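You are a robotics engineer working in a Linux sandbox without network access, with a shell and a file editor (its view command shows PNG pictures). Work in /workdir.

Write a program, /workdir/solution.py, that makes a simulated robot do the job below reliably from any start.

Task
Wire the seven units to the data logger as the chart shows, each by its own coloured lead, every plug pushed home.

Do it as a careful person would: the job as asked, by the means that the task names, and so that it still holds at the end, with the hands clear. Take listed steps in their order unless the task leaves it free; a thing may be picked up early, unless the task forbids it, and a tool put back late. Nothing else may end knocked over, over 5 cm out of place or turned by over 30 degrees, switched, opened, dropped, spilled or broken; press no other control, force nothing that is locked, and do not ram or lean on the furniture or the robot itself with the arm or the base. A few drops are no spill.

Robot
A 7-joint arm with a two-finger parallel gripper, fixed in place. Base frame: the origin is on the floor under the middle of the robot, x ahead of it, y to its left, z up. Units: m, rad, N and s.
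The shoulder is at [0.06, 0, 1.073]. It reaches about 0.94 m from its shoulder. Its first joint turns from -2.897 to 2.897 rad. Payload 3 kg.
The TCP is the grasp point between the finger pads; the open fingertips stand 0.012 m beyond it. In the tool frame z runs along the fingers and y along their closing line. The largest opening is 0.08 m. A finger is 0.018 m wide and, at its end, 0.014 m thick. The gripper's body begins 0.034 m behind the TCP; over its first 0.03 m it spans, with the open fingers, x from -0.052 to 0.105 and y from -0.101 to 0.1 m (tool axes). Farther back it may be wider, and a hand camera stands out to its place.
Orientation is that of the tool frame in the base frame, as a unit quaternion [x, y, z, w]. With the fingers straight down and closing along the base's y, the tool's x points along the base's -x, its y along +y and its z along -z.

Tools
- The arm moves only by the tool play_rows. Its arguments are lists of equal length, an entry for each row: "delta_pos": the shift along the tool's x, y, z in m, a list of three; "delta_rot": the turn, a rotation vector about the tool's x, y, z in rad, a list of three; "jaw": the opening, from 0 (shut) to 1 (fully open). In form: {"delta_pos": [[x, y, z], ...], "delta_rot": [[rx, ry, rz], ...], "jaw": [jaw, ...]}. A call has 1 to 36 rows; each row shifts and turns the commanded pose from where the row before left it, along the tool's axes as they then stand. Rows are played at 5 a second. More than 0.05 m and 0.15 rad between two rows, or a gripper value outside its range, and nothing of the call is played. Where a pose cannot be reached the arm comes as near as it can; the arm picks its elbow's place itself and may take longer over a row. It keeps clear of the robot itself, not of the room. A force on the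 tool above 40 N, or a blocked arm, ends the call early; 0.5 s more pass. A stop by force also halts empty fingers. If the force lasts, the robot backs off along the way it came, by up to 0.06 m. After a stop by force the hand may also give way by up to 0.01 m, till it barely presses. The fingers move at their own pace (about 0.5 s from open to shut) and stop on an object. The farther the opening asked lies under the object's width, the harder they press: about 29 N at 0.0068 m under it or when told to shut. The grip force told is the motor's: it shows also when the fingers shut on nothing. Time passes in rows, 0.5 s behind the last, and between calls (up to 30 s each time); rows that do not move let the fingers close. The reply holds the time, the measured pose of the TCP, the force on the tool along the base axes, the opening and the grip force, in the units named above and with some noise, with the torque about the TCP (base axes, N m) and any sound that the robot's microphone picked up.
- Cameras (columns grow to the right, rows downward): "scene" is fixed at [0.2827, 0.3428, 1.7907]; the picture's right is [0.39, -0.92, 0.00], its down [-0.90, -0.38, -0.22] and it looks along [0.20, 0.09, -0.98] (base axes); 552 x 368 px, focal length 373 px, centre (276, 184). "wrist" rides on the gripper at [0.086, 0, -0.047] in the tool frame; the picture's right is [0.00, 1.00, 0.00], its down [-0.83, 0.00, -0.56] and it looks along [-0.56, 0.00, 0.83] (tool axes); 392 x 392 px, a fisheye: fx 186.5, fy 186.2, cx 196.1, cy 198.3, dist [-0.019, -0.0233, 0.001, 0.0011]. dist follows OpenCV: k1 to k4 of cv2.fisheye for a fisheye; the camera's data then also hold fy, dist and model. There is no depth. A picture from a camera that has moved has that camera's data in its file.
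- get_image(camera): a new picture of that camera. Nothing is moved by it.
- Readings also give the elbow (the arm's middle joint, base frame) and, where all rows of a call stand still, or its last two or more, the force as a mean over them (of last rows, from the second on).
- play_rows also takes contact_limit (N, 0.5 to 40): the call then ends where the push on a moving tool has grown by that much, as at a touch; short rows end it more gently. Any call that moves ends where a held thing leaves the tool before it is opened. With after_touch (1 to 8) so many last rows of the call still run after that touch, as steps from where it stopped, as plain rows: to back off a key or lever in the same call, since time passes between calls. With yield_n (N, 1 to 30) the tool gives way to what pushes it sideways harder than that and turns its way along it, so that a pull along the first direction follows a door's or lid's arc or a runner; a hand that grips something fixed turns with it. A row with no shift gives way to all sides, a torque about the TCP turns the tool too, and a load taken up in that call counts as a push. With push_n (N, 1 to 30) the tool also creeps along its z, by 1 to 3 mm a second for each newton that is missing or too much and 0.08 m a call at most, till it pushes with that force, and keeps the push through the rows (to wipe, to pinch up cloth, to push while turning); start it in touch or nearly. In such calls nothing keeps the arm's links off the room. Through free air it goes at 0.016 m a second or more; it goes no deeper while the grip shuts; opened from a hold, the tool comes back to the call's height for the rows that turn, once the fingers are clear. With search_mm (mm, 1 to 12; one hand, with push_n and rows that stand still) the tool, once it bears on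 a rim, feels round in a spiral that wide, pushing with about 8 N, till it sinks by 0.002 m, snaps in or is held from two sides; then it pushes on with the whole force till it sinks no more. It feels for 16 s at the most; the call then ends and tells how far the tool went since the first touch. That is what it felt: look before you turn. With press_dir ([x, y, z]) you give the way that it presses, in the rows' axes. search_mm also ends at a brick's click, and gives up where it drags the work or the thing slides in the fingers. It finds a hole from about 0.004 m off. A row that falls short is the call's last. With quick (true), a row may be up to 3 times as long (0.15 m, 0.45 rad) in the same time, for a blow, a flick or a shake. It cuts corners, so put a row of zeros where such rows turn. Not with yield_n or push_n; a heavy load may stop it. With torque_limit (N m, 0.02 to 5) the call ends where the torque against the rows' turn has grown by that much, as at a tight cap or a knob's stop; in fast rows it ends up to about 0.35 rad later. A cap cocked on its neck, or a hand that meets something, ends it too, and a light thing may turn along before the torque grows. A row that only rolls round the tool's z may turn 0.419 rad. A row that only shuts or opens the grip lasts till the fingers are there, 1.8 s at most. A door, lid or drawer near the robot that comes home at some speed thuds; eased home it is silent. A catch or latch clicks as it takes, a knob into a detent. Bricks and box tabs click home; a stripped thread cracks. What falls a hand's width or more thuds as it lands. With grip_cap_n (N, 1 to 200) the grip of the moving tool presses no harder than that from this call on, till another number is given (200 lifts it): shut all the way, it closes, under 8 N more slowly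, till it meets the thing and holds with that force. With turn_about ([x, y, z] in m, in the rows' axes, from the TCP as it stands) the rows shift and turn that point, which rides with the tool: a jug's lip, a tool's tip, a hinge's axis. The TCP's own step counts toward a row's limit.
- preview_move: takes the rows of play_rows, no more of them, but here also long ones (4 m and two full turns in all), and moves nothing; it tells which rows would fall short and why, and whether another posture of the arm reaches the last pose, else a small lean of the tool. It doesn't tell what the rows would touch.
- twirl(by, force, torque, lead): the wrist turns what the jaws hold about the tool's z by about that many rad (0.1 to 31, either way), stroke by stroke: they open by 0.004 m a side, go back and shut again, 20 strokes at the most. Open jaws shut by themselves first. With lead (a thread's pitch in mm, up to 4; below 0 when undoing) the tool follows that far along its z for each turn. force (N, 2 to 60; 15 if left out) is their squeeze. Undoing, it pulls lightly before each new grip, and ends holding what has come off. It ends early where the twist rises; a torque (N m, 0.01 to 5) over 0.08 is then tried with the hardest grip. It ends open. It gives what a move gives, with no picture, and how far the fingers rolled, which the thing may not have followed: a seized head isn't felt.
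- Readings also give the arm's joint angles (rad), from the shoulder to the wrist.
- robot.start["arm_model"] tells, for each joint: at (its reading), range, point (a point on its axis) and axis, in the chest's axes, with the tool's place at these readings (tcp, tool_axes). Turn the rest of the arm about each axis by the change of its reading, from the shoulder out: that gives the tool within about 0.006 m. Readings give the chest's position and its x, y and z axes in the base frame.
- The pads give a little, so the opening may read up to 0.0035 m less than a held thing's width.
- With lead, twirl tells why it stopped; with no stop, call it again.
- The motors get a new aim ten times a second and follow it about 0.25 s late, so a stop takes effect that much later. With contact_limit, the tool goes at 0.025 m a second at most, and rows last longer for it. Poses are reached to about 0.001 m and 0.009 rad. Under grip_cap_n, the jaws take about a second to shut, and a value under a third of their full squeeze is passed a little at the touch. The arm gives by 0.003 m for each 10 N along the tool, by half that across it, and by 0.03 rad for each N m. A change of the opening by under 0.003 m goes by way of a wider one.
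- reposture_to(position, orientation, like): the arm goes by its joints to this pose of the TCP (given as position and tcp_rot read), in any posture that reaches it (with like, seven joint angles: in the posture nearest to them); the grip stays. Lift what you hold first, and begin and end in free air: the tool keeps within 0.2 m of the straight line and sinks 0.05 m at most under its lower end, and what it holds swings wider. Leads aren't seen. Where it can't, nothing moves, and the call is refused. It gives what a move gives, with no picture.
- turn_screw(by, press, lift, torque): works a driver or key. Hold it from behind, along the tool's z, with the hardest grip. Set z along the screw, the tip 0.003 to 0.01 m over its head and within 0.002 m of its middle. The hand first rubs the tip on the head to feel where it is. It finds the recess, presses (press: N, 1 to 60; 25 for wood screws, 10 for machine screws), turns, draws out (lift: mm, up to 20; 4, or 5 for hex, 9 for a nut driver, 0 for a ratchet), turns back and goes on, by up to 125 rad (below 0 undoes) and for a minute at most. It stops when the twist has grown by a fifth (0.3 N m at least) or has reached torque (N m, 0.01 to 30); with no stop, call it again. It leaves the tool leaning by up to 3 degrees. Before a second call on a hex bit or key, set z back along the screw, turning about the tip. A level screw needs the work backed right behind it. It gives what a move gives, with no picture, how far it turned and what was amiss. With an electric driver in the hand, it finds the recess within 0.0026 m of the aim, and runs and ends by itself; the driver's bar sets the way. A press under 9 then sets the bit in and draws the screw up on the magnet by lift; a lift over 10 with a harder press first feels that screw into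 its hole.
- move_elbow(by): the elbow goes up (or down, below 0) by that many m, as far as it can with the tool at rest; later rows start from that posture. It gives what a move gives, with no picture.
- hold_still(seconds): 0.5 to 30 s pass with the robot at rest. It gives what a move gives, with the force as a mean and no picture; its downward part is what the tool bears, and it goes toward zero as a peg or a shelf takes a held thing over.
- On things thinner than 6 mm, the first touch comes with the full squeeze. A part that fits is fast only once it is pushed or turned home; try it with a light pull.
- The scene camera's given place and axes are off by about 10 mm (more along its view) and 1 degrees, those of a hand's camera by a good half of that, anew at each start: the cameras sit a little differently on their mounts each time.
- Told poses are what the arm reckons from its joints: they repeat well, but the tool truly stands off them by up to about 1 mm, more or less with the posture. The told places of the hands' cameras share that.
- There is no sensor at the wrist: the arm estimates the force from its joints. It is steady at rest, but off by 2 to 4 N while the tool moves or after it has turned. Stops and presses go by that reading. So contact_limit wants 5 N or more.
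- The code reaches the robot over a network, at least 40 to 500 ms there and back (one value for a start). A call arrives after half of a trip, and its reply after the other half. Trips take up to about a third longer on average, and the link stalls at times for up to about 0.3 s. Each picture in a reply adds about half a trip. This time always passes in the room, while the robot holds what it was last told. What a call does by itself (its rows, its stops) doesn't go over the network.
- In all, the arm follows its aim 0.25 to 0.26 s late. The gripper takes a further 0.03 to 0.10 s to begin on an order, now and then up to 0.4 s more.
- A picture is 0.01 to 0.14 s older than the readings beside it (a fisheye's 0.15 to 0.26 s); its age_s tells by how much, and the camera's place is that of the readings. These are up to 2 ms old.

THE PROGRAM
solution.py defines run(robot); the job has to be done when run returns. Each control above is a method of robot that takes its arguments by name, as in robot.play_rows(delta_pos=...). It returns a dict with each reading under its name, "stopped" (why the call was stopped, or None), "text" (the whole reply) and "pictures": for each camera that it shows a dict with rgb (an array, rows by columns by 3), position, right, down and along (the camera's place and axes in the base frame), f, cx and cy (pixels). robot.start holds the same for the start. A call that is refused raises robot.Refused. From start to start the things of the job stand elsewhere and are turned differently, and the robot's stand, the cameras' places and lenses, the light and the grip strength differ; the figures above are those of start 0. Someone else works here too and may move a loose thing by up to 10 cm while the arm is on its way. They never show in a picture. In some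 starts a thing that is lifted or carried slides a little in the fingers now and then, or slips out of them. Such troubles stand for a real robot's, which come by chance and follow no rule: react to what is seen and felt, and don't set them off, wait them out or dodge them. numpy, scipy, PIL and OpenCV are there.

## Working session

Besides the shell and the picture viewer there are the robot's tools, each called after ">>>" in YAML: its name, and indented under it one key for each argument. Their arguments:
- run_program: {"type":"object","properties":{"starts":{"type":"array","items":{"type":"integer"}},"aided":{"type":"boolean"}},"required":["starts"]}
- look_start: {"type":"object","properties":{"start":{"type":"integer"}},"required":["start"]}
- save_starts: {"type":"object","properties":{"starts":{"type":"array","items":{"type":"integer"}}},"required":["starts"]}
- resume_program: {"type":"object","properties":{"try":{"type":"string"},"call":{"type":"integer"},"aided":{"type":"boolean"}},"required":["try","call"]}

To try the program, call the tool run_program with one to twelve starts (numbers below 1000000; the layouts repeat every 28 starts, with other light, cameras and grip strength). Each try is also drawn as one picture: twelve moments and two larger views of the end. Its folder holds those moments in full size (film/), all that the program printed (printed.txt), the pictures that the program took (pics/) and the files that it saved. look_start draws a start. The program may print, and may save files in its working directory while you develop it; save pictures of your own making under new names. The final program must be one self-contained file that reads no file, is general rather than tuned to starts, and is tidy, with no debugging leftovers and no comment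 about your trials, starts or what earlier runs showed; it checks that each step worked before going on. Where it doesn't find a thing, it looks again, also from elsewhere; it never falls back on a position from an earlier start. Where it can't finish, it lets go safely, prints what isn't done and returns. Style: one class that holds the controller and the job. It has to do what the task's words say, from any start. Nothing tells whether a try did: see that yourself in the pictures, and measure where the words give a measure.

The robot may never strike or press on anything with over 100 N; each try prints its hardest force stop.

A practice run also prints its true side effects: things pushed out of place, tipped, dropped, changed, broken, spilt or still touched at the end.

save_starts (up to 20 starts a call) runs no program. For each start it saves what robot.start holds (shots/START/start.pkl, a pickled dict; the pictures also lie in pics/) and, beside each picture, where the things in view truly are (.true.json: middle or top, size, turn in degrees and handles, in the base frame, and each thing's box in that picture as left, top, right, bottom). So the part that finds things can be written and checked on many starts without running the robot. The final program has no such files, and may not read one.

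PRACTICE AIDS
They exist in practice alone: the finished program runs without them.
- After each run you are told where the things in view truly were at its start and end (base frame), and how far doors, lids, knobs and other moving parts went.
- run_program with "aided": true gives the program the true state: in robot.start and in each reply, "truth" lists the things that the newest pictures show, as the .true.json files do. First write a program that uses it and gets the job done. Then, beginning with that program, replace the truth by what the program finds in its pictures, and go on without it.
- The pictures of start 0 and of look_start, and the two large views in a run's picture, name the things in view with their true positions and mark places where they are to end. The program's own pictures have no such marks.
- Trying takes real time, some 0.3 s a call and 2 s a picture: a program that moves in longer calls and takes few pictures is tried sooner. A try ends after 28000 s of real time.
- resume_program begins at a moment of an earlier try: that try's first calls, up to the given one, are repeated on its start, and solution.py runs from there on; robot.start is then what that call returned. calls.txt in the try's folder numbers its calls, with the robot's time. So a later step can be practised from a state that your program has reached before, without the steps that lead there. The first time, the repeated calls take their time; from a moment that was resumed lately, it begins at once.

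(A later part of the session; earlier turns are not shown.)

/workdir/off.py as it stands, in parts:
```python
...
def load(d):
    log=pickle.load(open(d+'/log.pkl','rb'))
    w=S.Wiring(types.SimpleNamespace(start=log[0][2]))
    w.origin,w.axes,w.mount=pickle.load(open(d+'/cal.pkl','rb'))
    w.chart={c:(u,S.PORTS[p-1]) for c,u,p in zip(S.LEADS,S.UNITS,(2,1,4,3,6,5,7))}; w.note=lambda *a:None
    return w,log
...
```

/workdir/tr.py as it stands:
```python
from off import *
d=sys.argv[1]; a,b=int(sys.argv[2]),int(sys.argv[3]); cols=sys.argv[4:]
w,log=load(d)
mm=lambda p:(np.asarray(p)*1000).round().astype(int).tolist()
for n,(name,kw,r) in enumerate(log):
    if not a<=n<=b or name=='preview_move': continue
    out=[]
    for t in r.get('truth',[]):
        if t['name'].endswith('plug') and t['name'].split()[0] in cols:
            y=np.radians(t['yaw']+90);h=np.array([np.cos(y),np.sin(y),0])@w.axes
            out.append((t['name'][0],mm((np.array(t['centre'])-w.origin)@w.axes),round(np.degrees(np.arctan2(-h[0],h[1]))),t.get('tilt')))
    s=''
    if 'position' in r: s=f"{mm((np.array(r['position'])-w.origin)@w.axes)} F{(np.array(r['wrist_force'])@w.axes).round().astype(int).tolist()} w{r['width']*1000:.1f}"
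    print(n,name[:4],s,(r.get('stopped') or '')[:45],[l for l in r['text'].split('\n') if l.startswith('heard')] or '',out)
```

View /workdir/v/a.png

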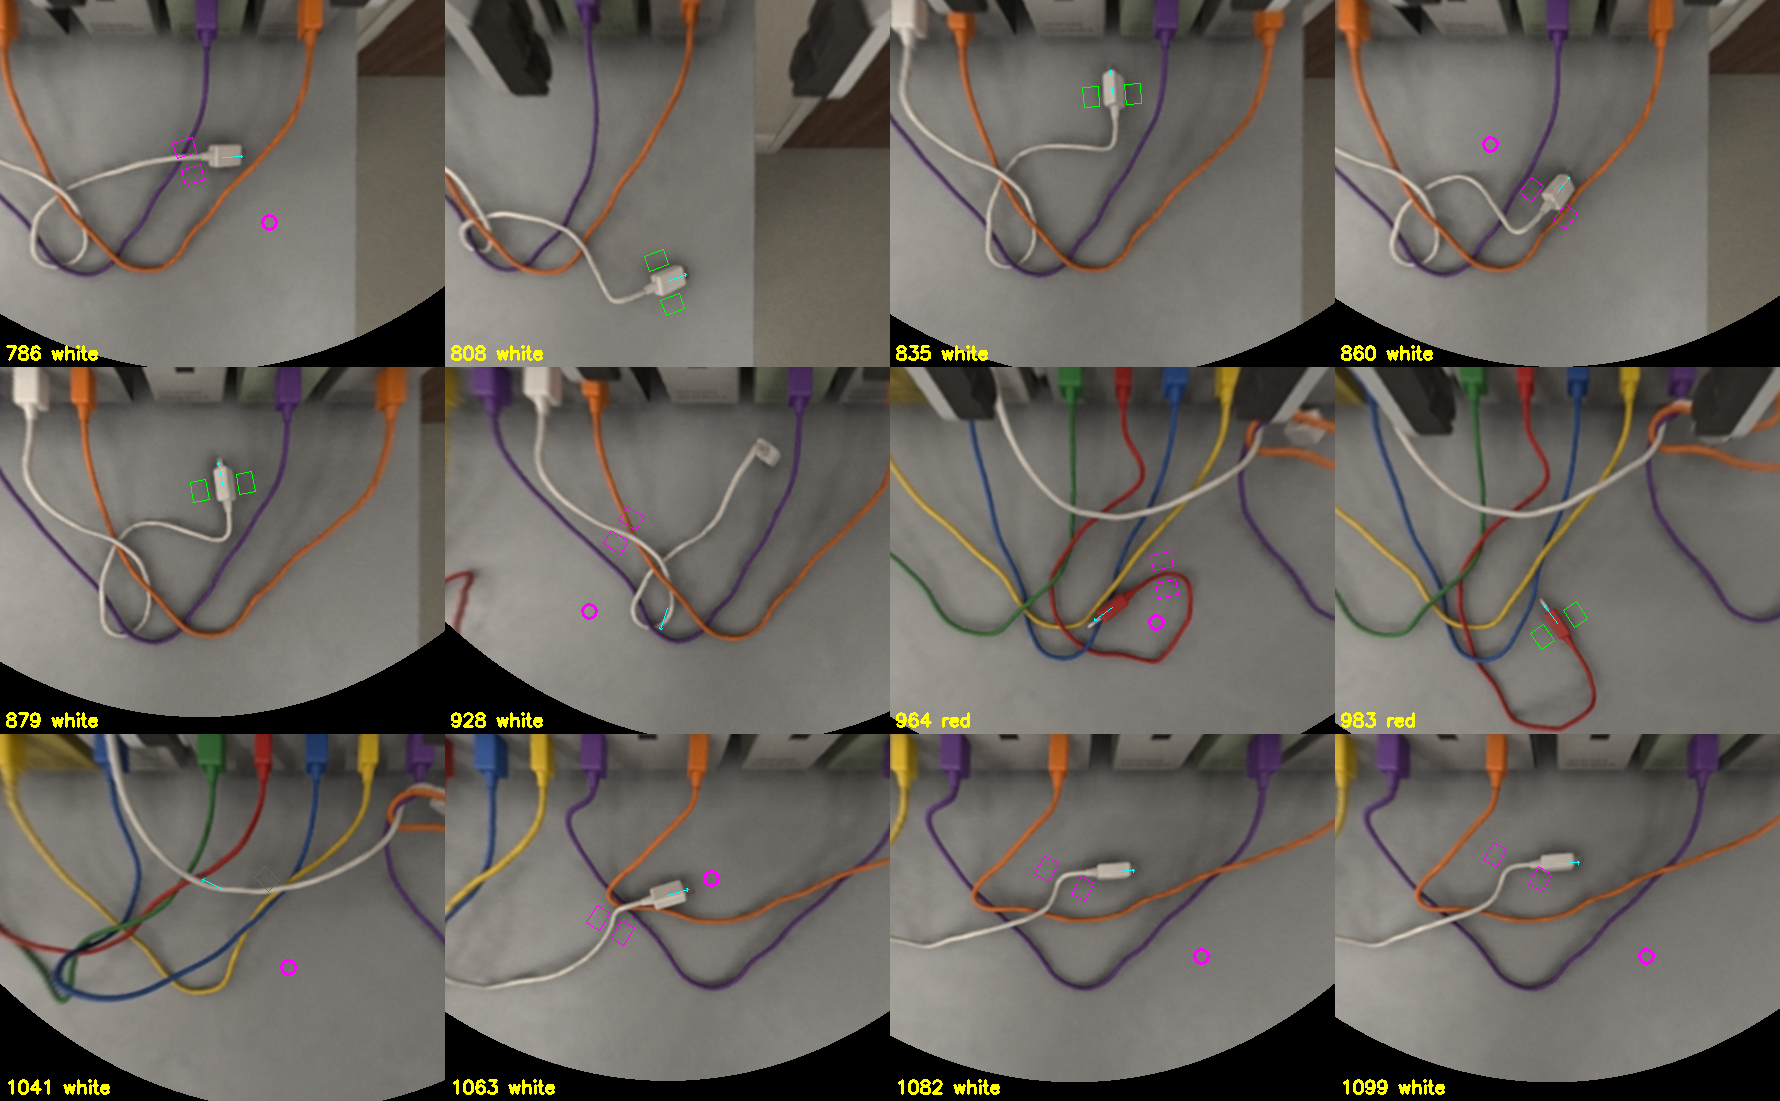

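```bash
cd /workdir && python3 tr.py runs/016_start34 929 948 white | cut -c1-210; python3 - <<'EOF'
from off import *
w,log=load('runs/016_start34')
print(log[937][2]['text'][:700])
ims=[cv2.resize(r['pictures']['wrist']['rgb'][::-1,::-1,::-1],None,fx=1.1,fy=1.1) for n,(nm,kw,r) in enumerate(log) if nm=='get_image' and 929<n<960][:4]
cv2.imwrite('v/a.png',np.hstack(ims))
EOF
```

```text
929 play [115, -116, 98] F[0, 2, 1] w59.8   [('w', [241, -56, 21], 145, 25), ('w', [75, -15, 40], -179, 87)]
930 get_    [('w', [241, -56, 21], 145, 25), ('w', [75, -15, 40], -179, 87)]
931 play [114, -117, 94] F[1, 2, 0] w11.9   [('w', [241, -56, 21], 145, 25), ('w', [75, -15, 40], -179, 87)]
932 play [115, -117, 58] F[0, 1, 2] w11.9   [('w', [241, -56, 21], 145, 25), ('w', [75, -15, 40], -179, 87)]
933 play [115, -118, 40] F[-1, 0, 0] w11.9   [('w', [241, -56, 21], 145, 25), ('w', [75, -15, 40], -179, 87)]
934 play [115, -118, 40] F[-1, 1, 0] w2.0   [('w', [241, -56, 21], 145, 25), ('w', [75, -15, 40], -179, 87)]
935 play [22, -226, 33] F[0, -1, 0] w2.0  ['heard: pop'] [('w', [204, -72, 8], 6, 90), ('w', [20, -261, 6], -131, 93)]
936 play [16, -230, 23] F[0, 1, -1] w2.0 stopped in row 4: the force on the tool chang  [('w', [195, -73, 8], -123, 90), ('w', [19, -261, 6], -131, 96)]
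937 play [16, -230, 23] F[-1, 2, 1] w15.6 stopped in row 1: the force on the tool passe  [('w', [197, -72, 8], 39, 90), ('w', [32, -258, 5], -139, 90)]
938 play [20, -231, 90] F[1, 1, -2] w12.9   [('w', [196, -72, 8], 10, 90), ('w', [2, -226, 30], -90, 14)]
940 play [-373, 31, 140] F[6, 0, -6] w79.9   [('w', [58, -67, 36], 154, 71), ('w', [-302, 35, 99], -169, 25)]
941 get_    [('w', [57, -67, 36], 157, 72), ('w', [-302, 35, 99], -169, 25)]
943 play [-225, 30, 142] F[-1, 1, -3] w79.9   [('w', [68, -45, 26], 138, 57), ('w', [-210, 42, 102], 178, 40)]
944 get_    [('w', [68, -45, 26], 138, 57), ('w', [-210, 42, 102], 178, 40)]
946 play [-59, 30, 142] F[0, 0, -3] w79.9   [('w', [68, -45, 26], 138, 57), ('w', [-137, 33, 82], 81, 58)]
947 get_    [('w', [68, -45, 26], 138, 57), ('w', [-137, 33, 82], 81, 58)]
time_s: 1433.8
position: [0.505, 0.2013, 0.7645]
tcp_rot: [0.992, -0.125, -0.027, 0.001]
wrist_force: [1.0, 1.8, 0.8]
mean force: [-2.84, 0.32, 9.74]
moment: [-0.18, 0.16, 0.1]
width: 0.0156
finger_force: 0.0
joint angles: [-0.143, 0.546, 0.478, 2.337, -0.567, 0.422, -2.077]
elbow: [0.2901, 0.005, 1.3048]
joints allow a turn about the tool's z of: [5.236, -1.92]
chest position: [-0.0, 0.0001, 1.0731]
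chest axes: [[1.0, 0.0, 0.0001], [0.0, 1.0, 0.0], [-0.0001, 0.0, 1.0]]
stops so far: 1, the hardest at 40 N
stopped in row 1: the force on the tool passed its limit at 40 N (the readings are from after the stop); the commanded pose is now the measured one
```

View /workdir/v/a.png

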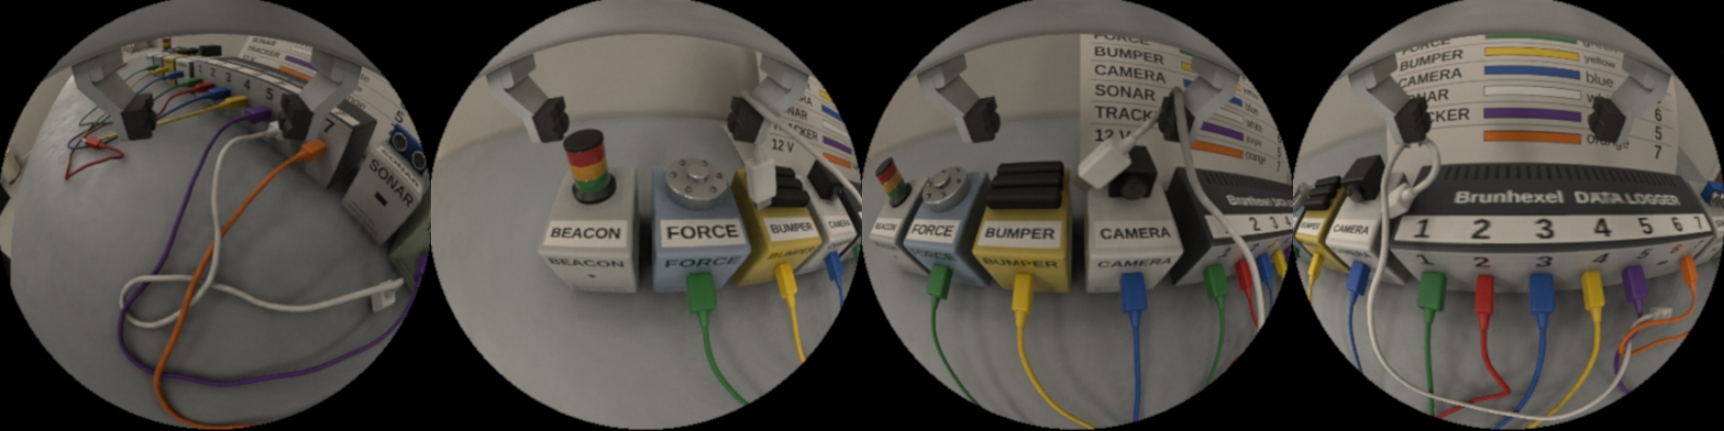

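```bash
cd /workdir && wc -l src/*.py && cat src/a_head.py src/b_motion.py src/c_camera.py
```

```text
   79 src/a_head.py
   89 src/b_motion.py
   42 src/c_camera.py
  140 src/d_locate.py
   68 src/e_chart.py
  201 src/f_plugs.py
  105 src/g_map.py
  241 src/h_take.py
  111 src/i_insert.py
  133 src/j_job.py
   14 src/x1.py
    9 src/x2.py
   25 src/x3.py
   11 src/x4.py
   50 src/zdev.py
 1318 total
"""Wire seven units to a data logger, each by its own coloured lead.

Places are given in the bench frame: x runs along the row of devices, y into their front
faces and z up from the table, with the origin under the logger's middle port.
"""
from collections import Counter, namedtuple
from functools import partial
from itertools import combinations, permutations, product
from types import SimpleNamespace

import cv2
import numpy as np
from scipy.ndimage import map_coordinates
from scipy.optimize import least_squares, linear_sum_assignment
from scipy.spatial.transform import Rotation

UP = np.array([0.0, 0.0, 1.0])
AHEAD = np.array([0.0, 1.0, 0.0])

# The equipment. A kind of plug: its body, the length of its metal tip and its socket's mouth.
Kind = namedtuple("Kind", "width height tip mouth round")
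JACK = Kind(0.012, 0.012, 0.014, (0.0044, 0.0044), True)
BARREL = Kind(0.013, 0.013, 0.011, (0.0064, 0.0064), True)
FLAT = Kind(0.018, 0.012, 0.009, (0.0133, 0.0057), False)
TALL = Kind(0.016, 0.014, 0.013, (0.0132, 0.0091), False)
BODY, SLEEVE, BEVEL, CABLE = 0.028, 0.010, 0.0012, 0.47
LEADS = {"red": JACK, "green": FLAT, "yellow": JACK, "blue": TALL,
         "white": FLAT, "purple": TALL, "orange": BARREL}
HUES = {"red": 2, "orange": 23, "yellow": 46, "green": 123, "blue": 220, "purple": 270}
Plug = namedtuple("Plug", "colour centre axes match")
Socket = namedtuple("Socket", "name x kind")
UNITS = [Socket("BEACON", -0.4125, JACK), Socket("FORCE", -0.3375, FLAT),
         Socket("BUMPER", -0.2625, JACK), Socket("CAMERA", -0.1875, TALL),
         Socket("SONAR", 0.1875, FLAT), Socket("TRACKER", 0.2625, TALL),
         Socket("12 V", 0.3375, BARREL)]
PORTS = [Socket(f"port {i + 1}", 0.038 * (i - 3), kind)
         for i, kind in enumerate((FLAT, JACK, TALL, JACK, TALL, FLAT, BARREL))]
SOCKET_Z, HOUSING_Z, ROW_ENDS = 0.040, 0.076, (-0.444, 0.369)
USUAL_TABLE_Z, TABLE_FRONT, TABLE_END = 0.74, -0.31, 0.37

# The chart: where its board stands, and its layout in pixels once it is set straight.
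CHART_FOOT, CHART_LEAN = 0.16, 0.45
PITCH, LETTER_SIZE, DIGIT_SIZE, BAR = 40, 21, 25, (240, 390)
NAME_COLUMN, PORT_COLUMN = slice(20, 236), slice(500, 610)
CHART_VIEWS = [((0, -0.03, 0.27), 0.8), ((0.03, -0.01, 0.26), 0.9), ((-0.04, -0.01, 0.26), 0.9),
               ((0, -0.08, 0.25), 0.8), ((0.06, -0.05, 0.28), 0.8), ((-0.07, -0.05, 0.28), 0.8)]

CAMERA, FINGER = np.array([0.086, 0, -0.047]), 0.015
TILT = 0.24
FAST, SLOW = 0.045, 0.004
PINCH_Z, GRIP_Z, CARRY_Z = 0.0135, 0.016, 0.075
HOVER_Y = -0.125
TRIES = 24
STATIONS = [(-0.33, -0.15), (-0.05, -0.15), (0.22, -0.15)]
CORNERS = [(-0.19, -0.1), (0.09, -0.1), (0.3, -0.24), (0.05, -0.27), (-0.22, -0.27), (-0.48, -0.2)]
SEAT_STATIONS = (-0.375, -0.225, -0.06, 0.06, 0.25)
FLAT_ON_TABLE = [0.01, 0.01, 0, 0, 0, 0.8]
LIFTED = [0.004, 0.004, 0.004, 0.1, 0, 0.1]
# Maps of the table have a cell for each square millimetre.
MAP_CORNER, MAP_SHAPE = np.array([-0.7, -0.42]), (480, 1200)
HEIGHTS = np.arange(-0.0055, 0.065, 0.004)
Grip = namedtuple("Grip", "cost place heading width opening shallow run floor")


class Wiring:
    class Failed(Exception):
        """A step that did not work."""

    def __init__(self, robot):
        self.robot = robot
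        self.reply = robot.start
        self.origin, self.axes = np.array([0.0, 0.0, USUAL_TABLE_Z]), np.eye(3)
        self.mount = np.zeros(6)
        self.jaw = 1.0
        self.aim = self.measured()
        self.chart, self.filled = {}, {}
        self.lying, self.missed, self.laid, self.sounds = [], [], [], []
        self.side = 1

    # ---------------------------------------------------------------- moving

    @staticmethod
    def forward(heading):
        return np.array([-np.sin(heading), np.cos(heading), 0.0])

    @staticmethod
    def level(heading):
        return Rotation.from_rotvec(heading * UP).as_matrix()

    @staticmethod
    def heading(axes):
        return np.arctan2(-axes[0, 1], axes[1, 1])

    @staticmethod
    def hand(heading=0.0, tilt=TILT):
        """The tool's axes: fingers down and leaning ahead by tilt, the camera behind them."""
        turn = Rotation.from_euler("xz", [tilt, heading]).as_matrix()
        return turn @ np.array([[0.0, -1.0, 0.0], [-1.0, 0.0, 0.0], [0.0, 0.0, -1.0]])

    def measured(self):
        return np.array(self.reply["position"]), Rotation.from_quat(self.reply["tcp_rot"]).as_matrix()

    def measured_place(self):
        return self.on_bench(self.measured())[0]

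    def on_bench(self, pose):
        return (pose[0] - self.origin) @ self.axes, self.axes.T @ pose[1]

    @property
    def place(self):
        return self.on_bench(self.aim)[0]

    @property
    def turn(self):
        return self.on_bench(self.aim)[1]

    def rows(self, legs):
        """Rows through the legs (place, axes or None, step), and the pose where they end."""
        place, turn = self.on_bench(self.aim)
        shifts, turns = [], []
        for goal, axes, step in legs:
            way = np.asarray(goal, float) - place
            spin = np.zeros(3) if axes is None else Rotation.from_matrix(turn.T @ axes).as_rotvec()
            count = int(np.ceil(max(1, np.linalg.norm(way) / step, np.linalg.norm(spin) / 0.14)))
            for _ in range(count):
                shifts.append((way @ turn / count).tolist())
                turns.append((spin / count).tolist())
                turn = turn @ Rotation.from_rotvec(spin / count).as_matrix()
            place = place + way
        return shifts, turns, (self.origin + self.axes @ place, self.axes @ turn)

    def move(self, *legs, jaw=None, rest=0, **options):
        """Play the legs, then rest rows. Tells whether nothing stopped the arm."""
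        if jaw is not None:
            self.jaw = float(np.clip(jaw / 0.08, 0, 1))
        shifts, turns, end = self.rows(legs)
        shifts, turns = shifts + [[0, 0, 0]] * rest, turns + [[0, 0, 0]] * rest
        for i in range(0, len(shifts), 36):
            part = slice(i, i + 36)
            self.reply = self.robot.play_rows(delta_pos=shifts[part], delta_rot=turns[part],
                                              jaw=[self.jaw] * len(shifts[part]), **options)
            self.sounds += [word for line in self.reply["text"].splitlines() if line.startswith("heard")
                            for word in ("snap", "pop") if word in line]
            if self.reply["stopped"]:
                self.aim = self.measured()
                return False
        self.aim = end
        place, turn = self.measured()
        free = np.linalg.norm(self.reply["wrist_force"]) < 5
        astray = np.linalg.norm(place - end[0]) > 0.0015 or np.abs(turn - end[1]).max() > 0.015
        if free and astray:
            self.aim = place, turn
        return True

    def reaches(self, goal, axes):
        shifts, turns, _ = self.rows([(goal, axes, 0.1)])
        reply = self.robot.preview_move(delta_pos=shifts, delta_rot=turns, jaw=[self.jaw] * len(shifts))
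        return "fall short" not in reply["text"]

    def travel(self, goal, axes, clear=0.11, **options):
        """Go to a pose by way of a height that clears the leads."""
        here, goal = self.place, np.asarray(goal, float)
        legs = [(np.r_[here[:2], clear], None, FAST)] if here[2] < clear - 0.005 else []
        if goal[2] < clear - 0.005:
            legs.append((np.r_[goal[:2], clear], axes, FAST))
        if not self.move(*legs, (goal, axes, FAST), **options):
            raise self.Failed("the arm was stopped on its way")

    # ---------------------------------------------------------------- pictures

    def look(self, camera="wrist"):
        return self.view(self.robot.get_image(camera=camera)["pictures"][camera])

    def view(self, picture):
        axes = np.column_stack([picture["right"], picture["down"], picture["along"]])
        return SimpleNamespace(
            rgb=picture["rgb"].astype(np.float32), position=np.array(picture["position"]), axes=axes,
            focal=np.array([picture["f"], picture.get("fy", picture["f"])]),
            centre=np.array([picture["cx"], picture["cy"]]), dist=picture.get("dist"),
            leads=None, ignored=np.zeros(picture["rgb"].shape[:2], np.float32))

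    def eye(self, view):
        """The camera's place and axes on the bench, with its mount put right."""
        mount = np.zeros(6) if view.dist is None else self.mount
        return self.on_bench((view.position + view.axes @ mount[:3],
                              view.axes @ Rotation.from_rotvec(mount[3:]).as_matrix()))

    def project(self, view, points):
        """Pixels of bench points; those out of sight come to lie far outside the picture."""
        place, axes = self.eye(view)
        local = (np.asarray(points, float) - place) @ axes
        if view.dist is None:
            scale, seen = 1 / np.maximum(local[..., 2], 1e-3), local[..., 2] > 0.05
        else:
            off = np.maximum(np.hypot(local[..., 0], local[..., 1]), 1e-9)
            angle = np.arctan2(off, local[..., 2])
            scale = angle * np.polyval([*view.dist[::-1], 1], angle ** 2) / off
            seen = angle < 1.06
        pixels = view.centre + view.focal * local[..., :2] * scale[..., None]
        return np.where(seen[..., None], pixels, -1000.0)

    @staticmethod
    def pick(image, pixels, method=cv2.INTER_LINEAR):
        return cv2.remap(image, pixels.astype(np.float32), None, method)

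    @staticmethod
    def grid(xs, ys, zs):
        """Bench points on a lattice, without the axes that hold a single value."""
        return np.squeeze(np.stack(np.meshgrid(xs, ys, zs, indexing="ij"), -1).transpose(2, 1, 0, 3))
```

```bash
cd /workdir && cat src/f_plugs.py src/g_map.py
```

```text
    # ---------------------------------------------------------------- seeing leads and plugs

    @staticmethod
    def whiteness(rgb):
        """How surely each pixel is paler than the table round it, and set off from it by an edge."""
        pale = rgb.min(2)
        unshaded = cv2.blur(np.where(rgb.max(2) < 0.3, 1, pale), (3, 3))
        unshaded = cv2.morphologyEx(unshaded, cv2.MORPH_CLOSE, np.ones((21, 21)))
        usual = np.maximum(cv2.morphologyEx(unshaded, cv2.MORPH_OPEN, np.ones((45, 45))),
                           cv2.medianBlur(np.uint8(np.clip(unshaded * 100, 1, 255)), 81) / np.float32(100))
        slope = np.hypot(*np.gradient(np.log(cv2.GaussianBlur(rgb.mean(2), (0, 0), 1) + 0.05)))
        _, areas = cv2.connectedComponents(np.uint8(slope < 0.02), connectivity=4)
        sizes = np.bincount(areas.ravel())
        table = (np.bincount(areas.ravel(), np.ravel(pale > 1.12 * usual)) < 0.6 * sizes) & (sizes > 150)
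        beside = cv2.dilate(cv2.blur(pale, (3, 3)) * (table[areas] & (areas > 0)), np.ones((9, 9)))
        return np.clip((pale / np.maximum(usual, beside) - 1.05) / 0.14, 0, 1)

    def lead_masks(self, view):
        """For each lead, how surely each pixel of a hand's picture shows it."""
        if view.leads is None:
            ground = self.grid(np.arange(-0.44, 0.36, 0.004), np.arange(-0.3, -0.02, 0.004), 0.0)
            table = self.pick(view.rgb, self.project(view, ground)).reshape(-1, 3)
            rgb = view.rgb / np.median(table[table.sum(1) > 40], 0)
            hue, depth, light = cv2.split(cv2.cvtColor(rgb, cv2.COLOR_RGB2HSV))
            chroma = depth * light
            depth = chroma / (light + 0.15)
            nearest = np.argmin([np.abs((hue - own + 180) % 360 - 180) for own in HUES.values()], 0)
            view.leads = {}
            for i, colour in enumerate(HUES):
                own = chroma * (nearest == i)
                full = np.maximum(cv2.dilate(own, np.ones((5, 5))), 0.22)
                view.leads[colour] = np.clip(2.5 * own / full - 0.8, 0, 1) * np.clip((depth - 0.12) / 0.1, 0, 1)
            view.leads["white"] = self.whiteness(rgb) * (depth < 0.25)
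        return view.leads

    @staticmethod
    def plug_parts(colour):
        """Corners of what surely shows a plug's colour (body, sleeve), of what may, and of its tip."""
        kind = LEADS[colour]
        half = np.array([kind.width, BODY, kind.height]) / 2
        body = np.array([signs * (half - BEVEL * (1 - edge))
                         for signs in product((-1, 1), repeat=3) for edge in np.eye(3)])

        def cone(*rings):
            return np.array([[radius * np.cos(a), -BODY / 2 - back, radius * np.sin(a)]
                             for a in np.arange(8) * np.pi / 4 for radius, back in rings])

        lit = body[body[:, 2] > 0] if colour == "white" else body
        tip = np.array(list(product((-0.5, 0.5), (0, 1), (-0.5, 0.5)))) * [kind.mouth[0], kind.tip, kind.mouth[1]]
        return lit, cone((0.002, 0), (0.001, 0.016)), body, cone((0.0045, 0), (0.004, 0.02)), tip + BODY / 2 * AHEAD

    def outside(self, view, points, pixels):
        """How far the pixels lie outside the outline of a convex part."""
        corners = self.project(view, points)
        corners = corners[cv2.convexHull(corners.astype(np.float32), returnPoints=False)[:, 0]]
        normals = (np.roll(corners, -1, 0) - corners)[:, ::-1] * [1, -1]
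        normals /= np.linalg.norm(normals, axis=1, keepdims=True) + 1e-9
        return (pixels @ normals.T - (corners * normals).sum(1)).max(1)

    def shape(self, view, parts):
        """A mask of the pixels that convex parts, each given by its corners, take up in a picture."""
        mask = np.zeros(view.rgb.shape[:2], np.float32)
        for part in parts:
            corners = self.project(view, part).reshape(-1, 2)
            if corners.min() > -1000:
                cv2.fillConvexPoly(mask, cv2.convexHull(np.int32(corners * 16)), 1, shift=4)
        return mask

    def outline(self, view, plugs, parts=slice(2, 4)):
        return self.shape(view, [plug.centre + part @ plug.axes.T
                                 for plug in plugs for part in self.plug_parts(plug.colour)[parts]])

    def hidden(self, view, colour, others=()):
        """How surely other leads or the other plugs hide each pixel."""
        masks = [mask for other, mask in self.lead_masks(view).items() if other != colour]
        return cv2.dilate(np.max(masks + [self.outline(view, others), view.ignored], 0), np.ones((2, 2)))

    def patch(self, view, plug, others):
        """The pixels round a plug, how much they show of its lead and how little they are hidden."""
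        middle = self.project(view, plug.centre)
        reach = 0.033 * view.focal[0] / np.linalg.norm(plug.centre - self.eye(view)[0])
        rows, columns = np.indices(view.rgb.shape[:2])
        near = np.hypot(columns - middle[0], rows - middle[1]) < reach
        return (np.column_stack([columns[near], rows[near]]), self.lead_masks(view)[plug.colour][near],
                1 - self.hidden(view, plug.colour, others)[near])

    def fit_plug(self, views, plug, spread, others=(), steps=20):
        """The plug, shifted and turned in its own axes within about the spread, that best fits the pictures."""
        parts, spread = self.plug_parts(plug.colour), np.array(spread)
        patches = [self.patch(view, plug, others) for view in views]
        shown, clear = (np.concatenate([patch[i] for patch in patches]) for i in (1, 2))

        def posed(units):
            change = np.zeros(6)
            change[spread > 0] = units * spread[spread > 0]
            return plug.centre + plug.axes @ change[:3], plug.axes @ Rotation.from_rotvec(change[3:]).as_matrix()

        def distances(units, parts):
            centre, axes = posed(units)
            return np.hstack([[self.outside(view, centre + part @ axes.T, pixels) for part in parts]
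                              for view, (pixels, _, _) in zip(views, patches)])

        def misses(units):
            cover = 0.5 - 0.5 * np.tanh(distances(units, parts[:4]))
            return np.r_[(np.clip(shown, cover[:2].max(0), cover.max(0)) - shown) * clear, units]

        fit = least_squares(misses, np.zeros(np.count_nonzero(spread)), max_nfev=steps, ftol=1e-3)
        lit, sleeve, body, cable, tip = distances(fit.x, parts)
        zones = (lit < -0.5, (sleeve < 0) & (body > 1), (body > 1) & (body < 4) & (cable > 0), (tip < 1) & (body > 1))
        shares = [(shown * clear)[zone].sum() / (0.9 * clear[zone].sum() + 0.1 * zone.sum() + 1) for zone in zones]
        return Plug(plug.colour, *posed(fit.x), np.dot(shares, (1, 0.5, -0.7, -0.3 * (plug.colour != "white"))) - 0.5)

    def plug_guesses(self, colour, evidence, corner, spots):
        """Among spots on a millimetre map of a lead's colour, the likeliest plug and its likeliest reverse."""
        half = LEADS[colour].width / 2
        body = self.grid(np.linspace(0.0015 - half, half - 0.0015, 4), np.linspace(-0.012, 0.012, 7), 0.0)
        tail = self.grid(0.0, -np.linspace(0.016, 0.03, 6), 0.0)
        flanks = self.grid([-half - 0.004, half + 0.004], np.linspace(-0.012, 0.012, 5), 0.0)
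        ends = self.grid([-half, half], [-0.02, 0.018], 0.0)
        front = self.grid(np.linspace(-half, half, 5), 0.019, 0.0)
        parts = [part.reshape(-1, 3) for part in (body, tail, flanks, ends, front)]
        weights = np.concatenate([np.full(len(part), weight / len(part))
                                  for part, weight in zip(parts, (1.5, 0.5, -0.4, -0.3, -0.3))])
        turns = [self.level(heading) for heading in np.arange(24) * np.pi / 12]
        scores = np.array([self.pick(evidence, (spots[:, None] + np.vstack(parts) @ turn.T - corner)[..., :2] / 0.001)
                           @ weights for turn in turns])
        turn, spot = np.unravel_index(scores.argmax(), scores.shape)
        scores[:, np.linalg.norm(spots - spots[spot], axis=1) > 0.01] = -9
        scores[np.abs((np.arange(24) - turn) % 24 - 12) > 3] = -9
        picks = (turn, spot), np.unravel_index(scores.argmax(), scores.shape)
        return [Plug(colour, spots[j], turns[i], 0) for i, j in picks]

    def lying_plugs(self, view, colour):
        """The plugs of one lead that lie on the table in a picture, the surest first."""
        xs = self.eye(view)[0][0] + np.arange(-0.2, 0.2, 0.001)
        ground = self.grid(xs, np.arange(-0.35, -0.002, 0.001), LEADS[colour].height / 2)
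        pixels = self.project(view, ground)
        disc = cv2.getStructuringElement(cv2.MORPH_ELLIPSE, (13, 13)).astype(np.float32)
        untried = (np.linalg.norm(pixels - view.centre, axis=2) < 168) & (ground[..., 1] < -0.008)
        seated, found = [self.seated(socket, own) for socket, own in self.filled.items()], []
        for _ in range(5):
            hidden = self.pick(self.hidden(view, colour, seated + found), pixels)
            shown = self.pick(self.lead_masks(view)[colour], pixels) * (1 - hidden)
            own, other = (cv2.filter2D(mask, -1, disc / disc.sum()) for mask in (shown, hidden))
            spots = ground[untried & (own > 0.4) & (own > 0.75 * (1 - other))][::3]
            if len(spots) < 8:
                break
            guesses = self.plug_guesses(colour, 2 * shown + hidden - 1, ground[0, 0], spots)
            untried &= np.linalg.norm(ground - guesses[0].centre, axis=2) > 0.009
            plug = max((self.fit_plug([view], guess, FLAT_ON_TABLE, seated + found, steps=6) for guess in guesses),
                       key=lambda plug: plug.match)
            found += [plug] * int(plug.match > 0.45 and plug.centre[1] < -0.006)
        found = [self.fit_plug([view], plug, FLAT_ON_TABLE, seated + [p for p in found if p is not plug])
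                 for plug in found]
        return sorted((plug for plug in found if plug.match > 0.55), key=lambda plug: -plug.match)

    def hover(self, eye, tilt):
        """A picture from a place, or from as near to it as the arm reaches."""
        axes = self.hand(0, tilt)
        goal = np.array(eye) - axes @ CAMERA
        inward = (-self.origin @ self.axes - goal) * [1, 1, 0]
        for _ in range(6):
            if self.reaches(goal, axes):
                break
            goal += 0.025 * inward / np.linalg.norm(inward)
        self.travel(goal, axes, jaw=0.08, rest=2)
        return self.look()

    def look_down(self, x, y):
        """A picture from over a place; notes where free plugs lie in it."""
        view = self.hover([x, min(y, HOVER_Y), 0.2], -0.25)
        view.plugs = [plug for colour in LEADS if self.open_ends(colour)
                      for plug in self.lying_plugs(view, colour)[:len(self.open_ends(colour))]]
        self.lying = view.plugs + [
            old for old in self.lying if abs(old.centre[0] - x) > 0.13
            and all(np.linalg.norm(old.centre - plug.centre) > 0.02 for plug in view.plugs)]
        return view

    def seek(self, colour):
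        """A picture from over a free plug of the lead, or over both, or None."""
        def middle(plugs):
            spots = np.array([plug.centre[:2] for plug in plugs if plug.colour == colour])
            return [spots[np.linalg.norm(spots - spots[0], axis=1) < 0.09].mean(0)] if len(spots) else []

        known = [spot + [aside, 0] for spot in middle(self.lying) for aside in (0, -0.06, 0.06)]
        start = known[0][0] if known else self.place[0]
        for place in known + sorted(STATIONS, key=lambda place: abs(place[0] - start)) + CORNERS:
            found = None
            for _ in range(3):
                view = self.look_down(*place)
                seen = middle(view.plugs)
                if not seen:
                    break
                found = view
                if abs(seen[0][0] - place[0]) < 0.03 and abs(min(seen[0][1], HOVER_Y) - min(place[1], HOVER_Y)) < 0.05:
                    break
                place = seen[0]
            if found:
                return found
        return None


    # ---------------------------------------------------------------- mapping the cables

    @staticmethod
    def cells(points):
        return (np.asarray(points)[..., :2] - MAP_CORNER) / 0.001

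    def clouds(self, view, others):
        """Points of each lead: what one picture shows of it, at the height where other pictures show it too."""
        eye = self.eye(view)[0]
        ground = self.grid(np.arange(eye[0] - 0.3, min(eye[0] + 0.3, TABLE_END + 0.04), 0.001), np.arange(-0.38, 0.03, 0.001), 0.0)
        pixels = self.project(view, ground)
        for colour, mask in self.lead_masks(view).items():
            shown = self.pick(mask, pixels) > 0.4
            rising = (eye - ground[shown]) / eye[2]
            rays = ground[shown] + HEIGHTS[:, None, None] * rising
            volume = np.zeros((len(HEIGHTS), *shown.shape), np.float32)
            for other in others:
                likely = np.maximum(self.lead_masks(other)[colour], 0.25 * self.hidden(other, colour))
                volume[:, shown] += map_coordinates(likely, self.project(other, rays).T[::-1], order=1).T
            weight, *layers = (cv2.GaussianBlur(layer, (0, 0), 3)[shown] for layer in (np.float32(shown), *volume))
            agreement = np.array(layers) / weight
            best = agreement[1:-1].argmax(0) + 1
            under, peak, over = (agreement[best + step, np.arange(len(best))] for step in (-1, 0, 1))
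            height = HEIGHTS[best] + 0.002 * (over - under) / np.maximum(2 * peak - under - over, 1e-6)
            on_face = (ground[shown][:, 1] > 0) & (height > 0.018)
            sure = (peak > 0.7) & (peak >= np.maximum(under, over)) & ~on_face
            yield colour, (ground[shown] + height[:, None] * rising)[sure]

    def survey(self, *views):
        """Maps of where each lead lies and how high, from pictures from above and two more beside each."""
        counts, sums = ({colour: np.zeros(MAP_SHAPE, np.float32) for colour in LEADS} for _ in range(2))
        middles, plugs, seen = np.array([self.eye(view)[0][0] for view in views]), [], []
        for index, view in enumerate(views):
            def nearest(x):
                return np.abs(np.subtract.outer(x, middles)).argmin(-1) == index

            trio = [view] + [self.hover(self.eye(view)[0] + [aside, -0.05, 0], -0.1) for aside in (0.05, -0.05)]
            for one in trio:
                for colour, points in self.clouds(one, [other for other in trio if other is not one]):
                    cells = np.round(self.cells(points)[:, ::-1]).astype(int)
                    kept = nearest(points[:, 0]) & ((cells >= 0) & (cells < MAP_SHAPE)).all(1)
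                    np.add.at(counts[colour], tuple(cells[kept].T), 1)
                    np.add.at(sums[colour], tuple(cells[kept].T), points[kept, 2])
            plugs += [plug for plug in view.plugs if nearest(plug.centre[0])]
            seen += trio
        counts, sums = ({colour: cv2.blur(layer, (3, 3)) for colour, layer in maps.items()} for maps in (counts, sums))
        return SimpleNamespace(cover={colour: np.minimum(count / 2.4, 1) for colour, count in counts.items()},
                               height={colour: sums[colour] / (counts[colour] + 1e-6) for colour in LEADS},
                               plugs=plugs, views=seen)

    def survey_table(self):
        return self.survey(*[self.look_down(*place) for place in STATIONS])

    def stroke(self, points, thickness):
        """A map of the cells along a line through the points."""
        return cv2.polylines(np.zeros(MAP_SHAPE, np.float32), [np.int32(self.cells(points))], False, 1, thickness)

    def follow(self, scene, colour, place, heading, steps, taken=0):
        """Points and headings along a cable, backwards from a place on it, passing by the cells that are taken."""
        own = scene.cover[colour] * (1 - taken)
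        other = np.max([cover for lead, cover in scene.cover.items() if lead != colour], 0) + taken
        likely, bends, path, blind = np.maximum(own, 0.3 * np.minimum(other, 1)), np.linspace(-0.5, 0.5, 21), [], 0
        likely, heights = cv2.blur(np.float32(likely), (3, 3)), np.float32(own * scene.height[colour])
        while len(path) < steps and blind < 8:
            rays = place - np.array([np.outer(np.arange(2, 18) * 0.001, self.forward(heading + b)) for b in bends])
            best = np.argmax(self.pick(likely, self.cells(rays)).mean(1) - 0.3 * bends ** 2)
            shown, height = (self.pick(np.float32(layer), self.cells(rays))[best, :5].mean() for layer in (own, heights))
            heading += bends[best]
            place = place - 0.004 * self.forward(heading)
            place[2] = height / shown if shown > 0.2 else place[2]
            blind = 0 if shown > 0.2 else blind + 1
            path.append((place, heading))
        return path[:len(path) - blind]

    def trace(self, scene, plug, steps=55, taken=0):
        start = plug.centre - plug.axes[:, 1] * (BODY / 2 + SLEEVE)
        return self.follow(scene, plug.colour, start, self.heading(plug.axes), steps, taken)

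    def own_cable(self, scene, plug):
        """The cable behind a free plug, told from the strand that leaves the lead's plugged-in end."""
        taken = 0
        for twin in self.seated_ends(plug.colour):
            taken = self.stroke([twin.centre] + [place for place, _ in self.trace(scene, twin)], 7)
        return self.trace(scene, plug, taken=taken)

    def loose_ends(self, scene, colour):
        """The free plugs of a lead, each with its cable, found by following the cable to its ends."""
        paths = [self.trace(scene, twin, 130) for twin in self.seated_ends(colour)]
        cable = cv2.morphologyEx(np.uint8(scene.cover[colour] > 0.6), cv2.MORPH_OPEN, np.ones((3, 3)))
        _, labels, stats, _ = cv2.connectedComponentsWithStats(cable)
        if not paths and len(stats) > 1:
            cells = np.argwhere(labels == 1 + stats[1:, cv2.CC_STAT_AREA].argmax())
            middle = cells[len(cells) // 8]
            way = np.linalg.svd(cells[np.linalg.norm(cells - middle, axis=1) < 10] - middle)[2][0]
            start = np.r_[MAP_CORNER + 0.001 * middle[::-1], scene.height[colour][tuple(middle)]]
            paths = [self.follow(scene, colour, start, np.arctan2(-way[1], way[0]) + turn, 130) for turn in (0, np.pi)]
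        unseen = np.clip(CABLE + BODY + SLEEVE - 0.004 * sum(map(len, paths)), 0, 0.06)
        for path in paths:
            path = [(place, (heading + 2 * np.pi) % (2 * np.pi) - np.pi) for place, heading in path[::-1]]
            if len(path) > 15:
                end, heading = path[0][0], path[2][1]
                hidden = unseen * (end[1] > -0.01)
                yield (Plug(colour, end + (hidden - BODY / 2) * self.forward(heading), self.level(heading), 0),
                       path[max(round((BODY + SLEEVE - hidden) / 0.004), 0):][:55])
```

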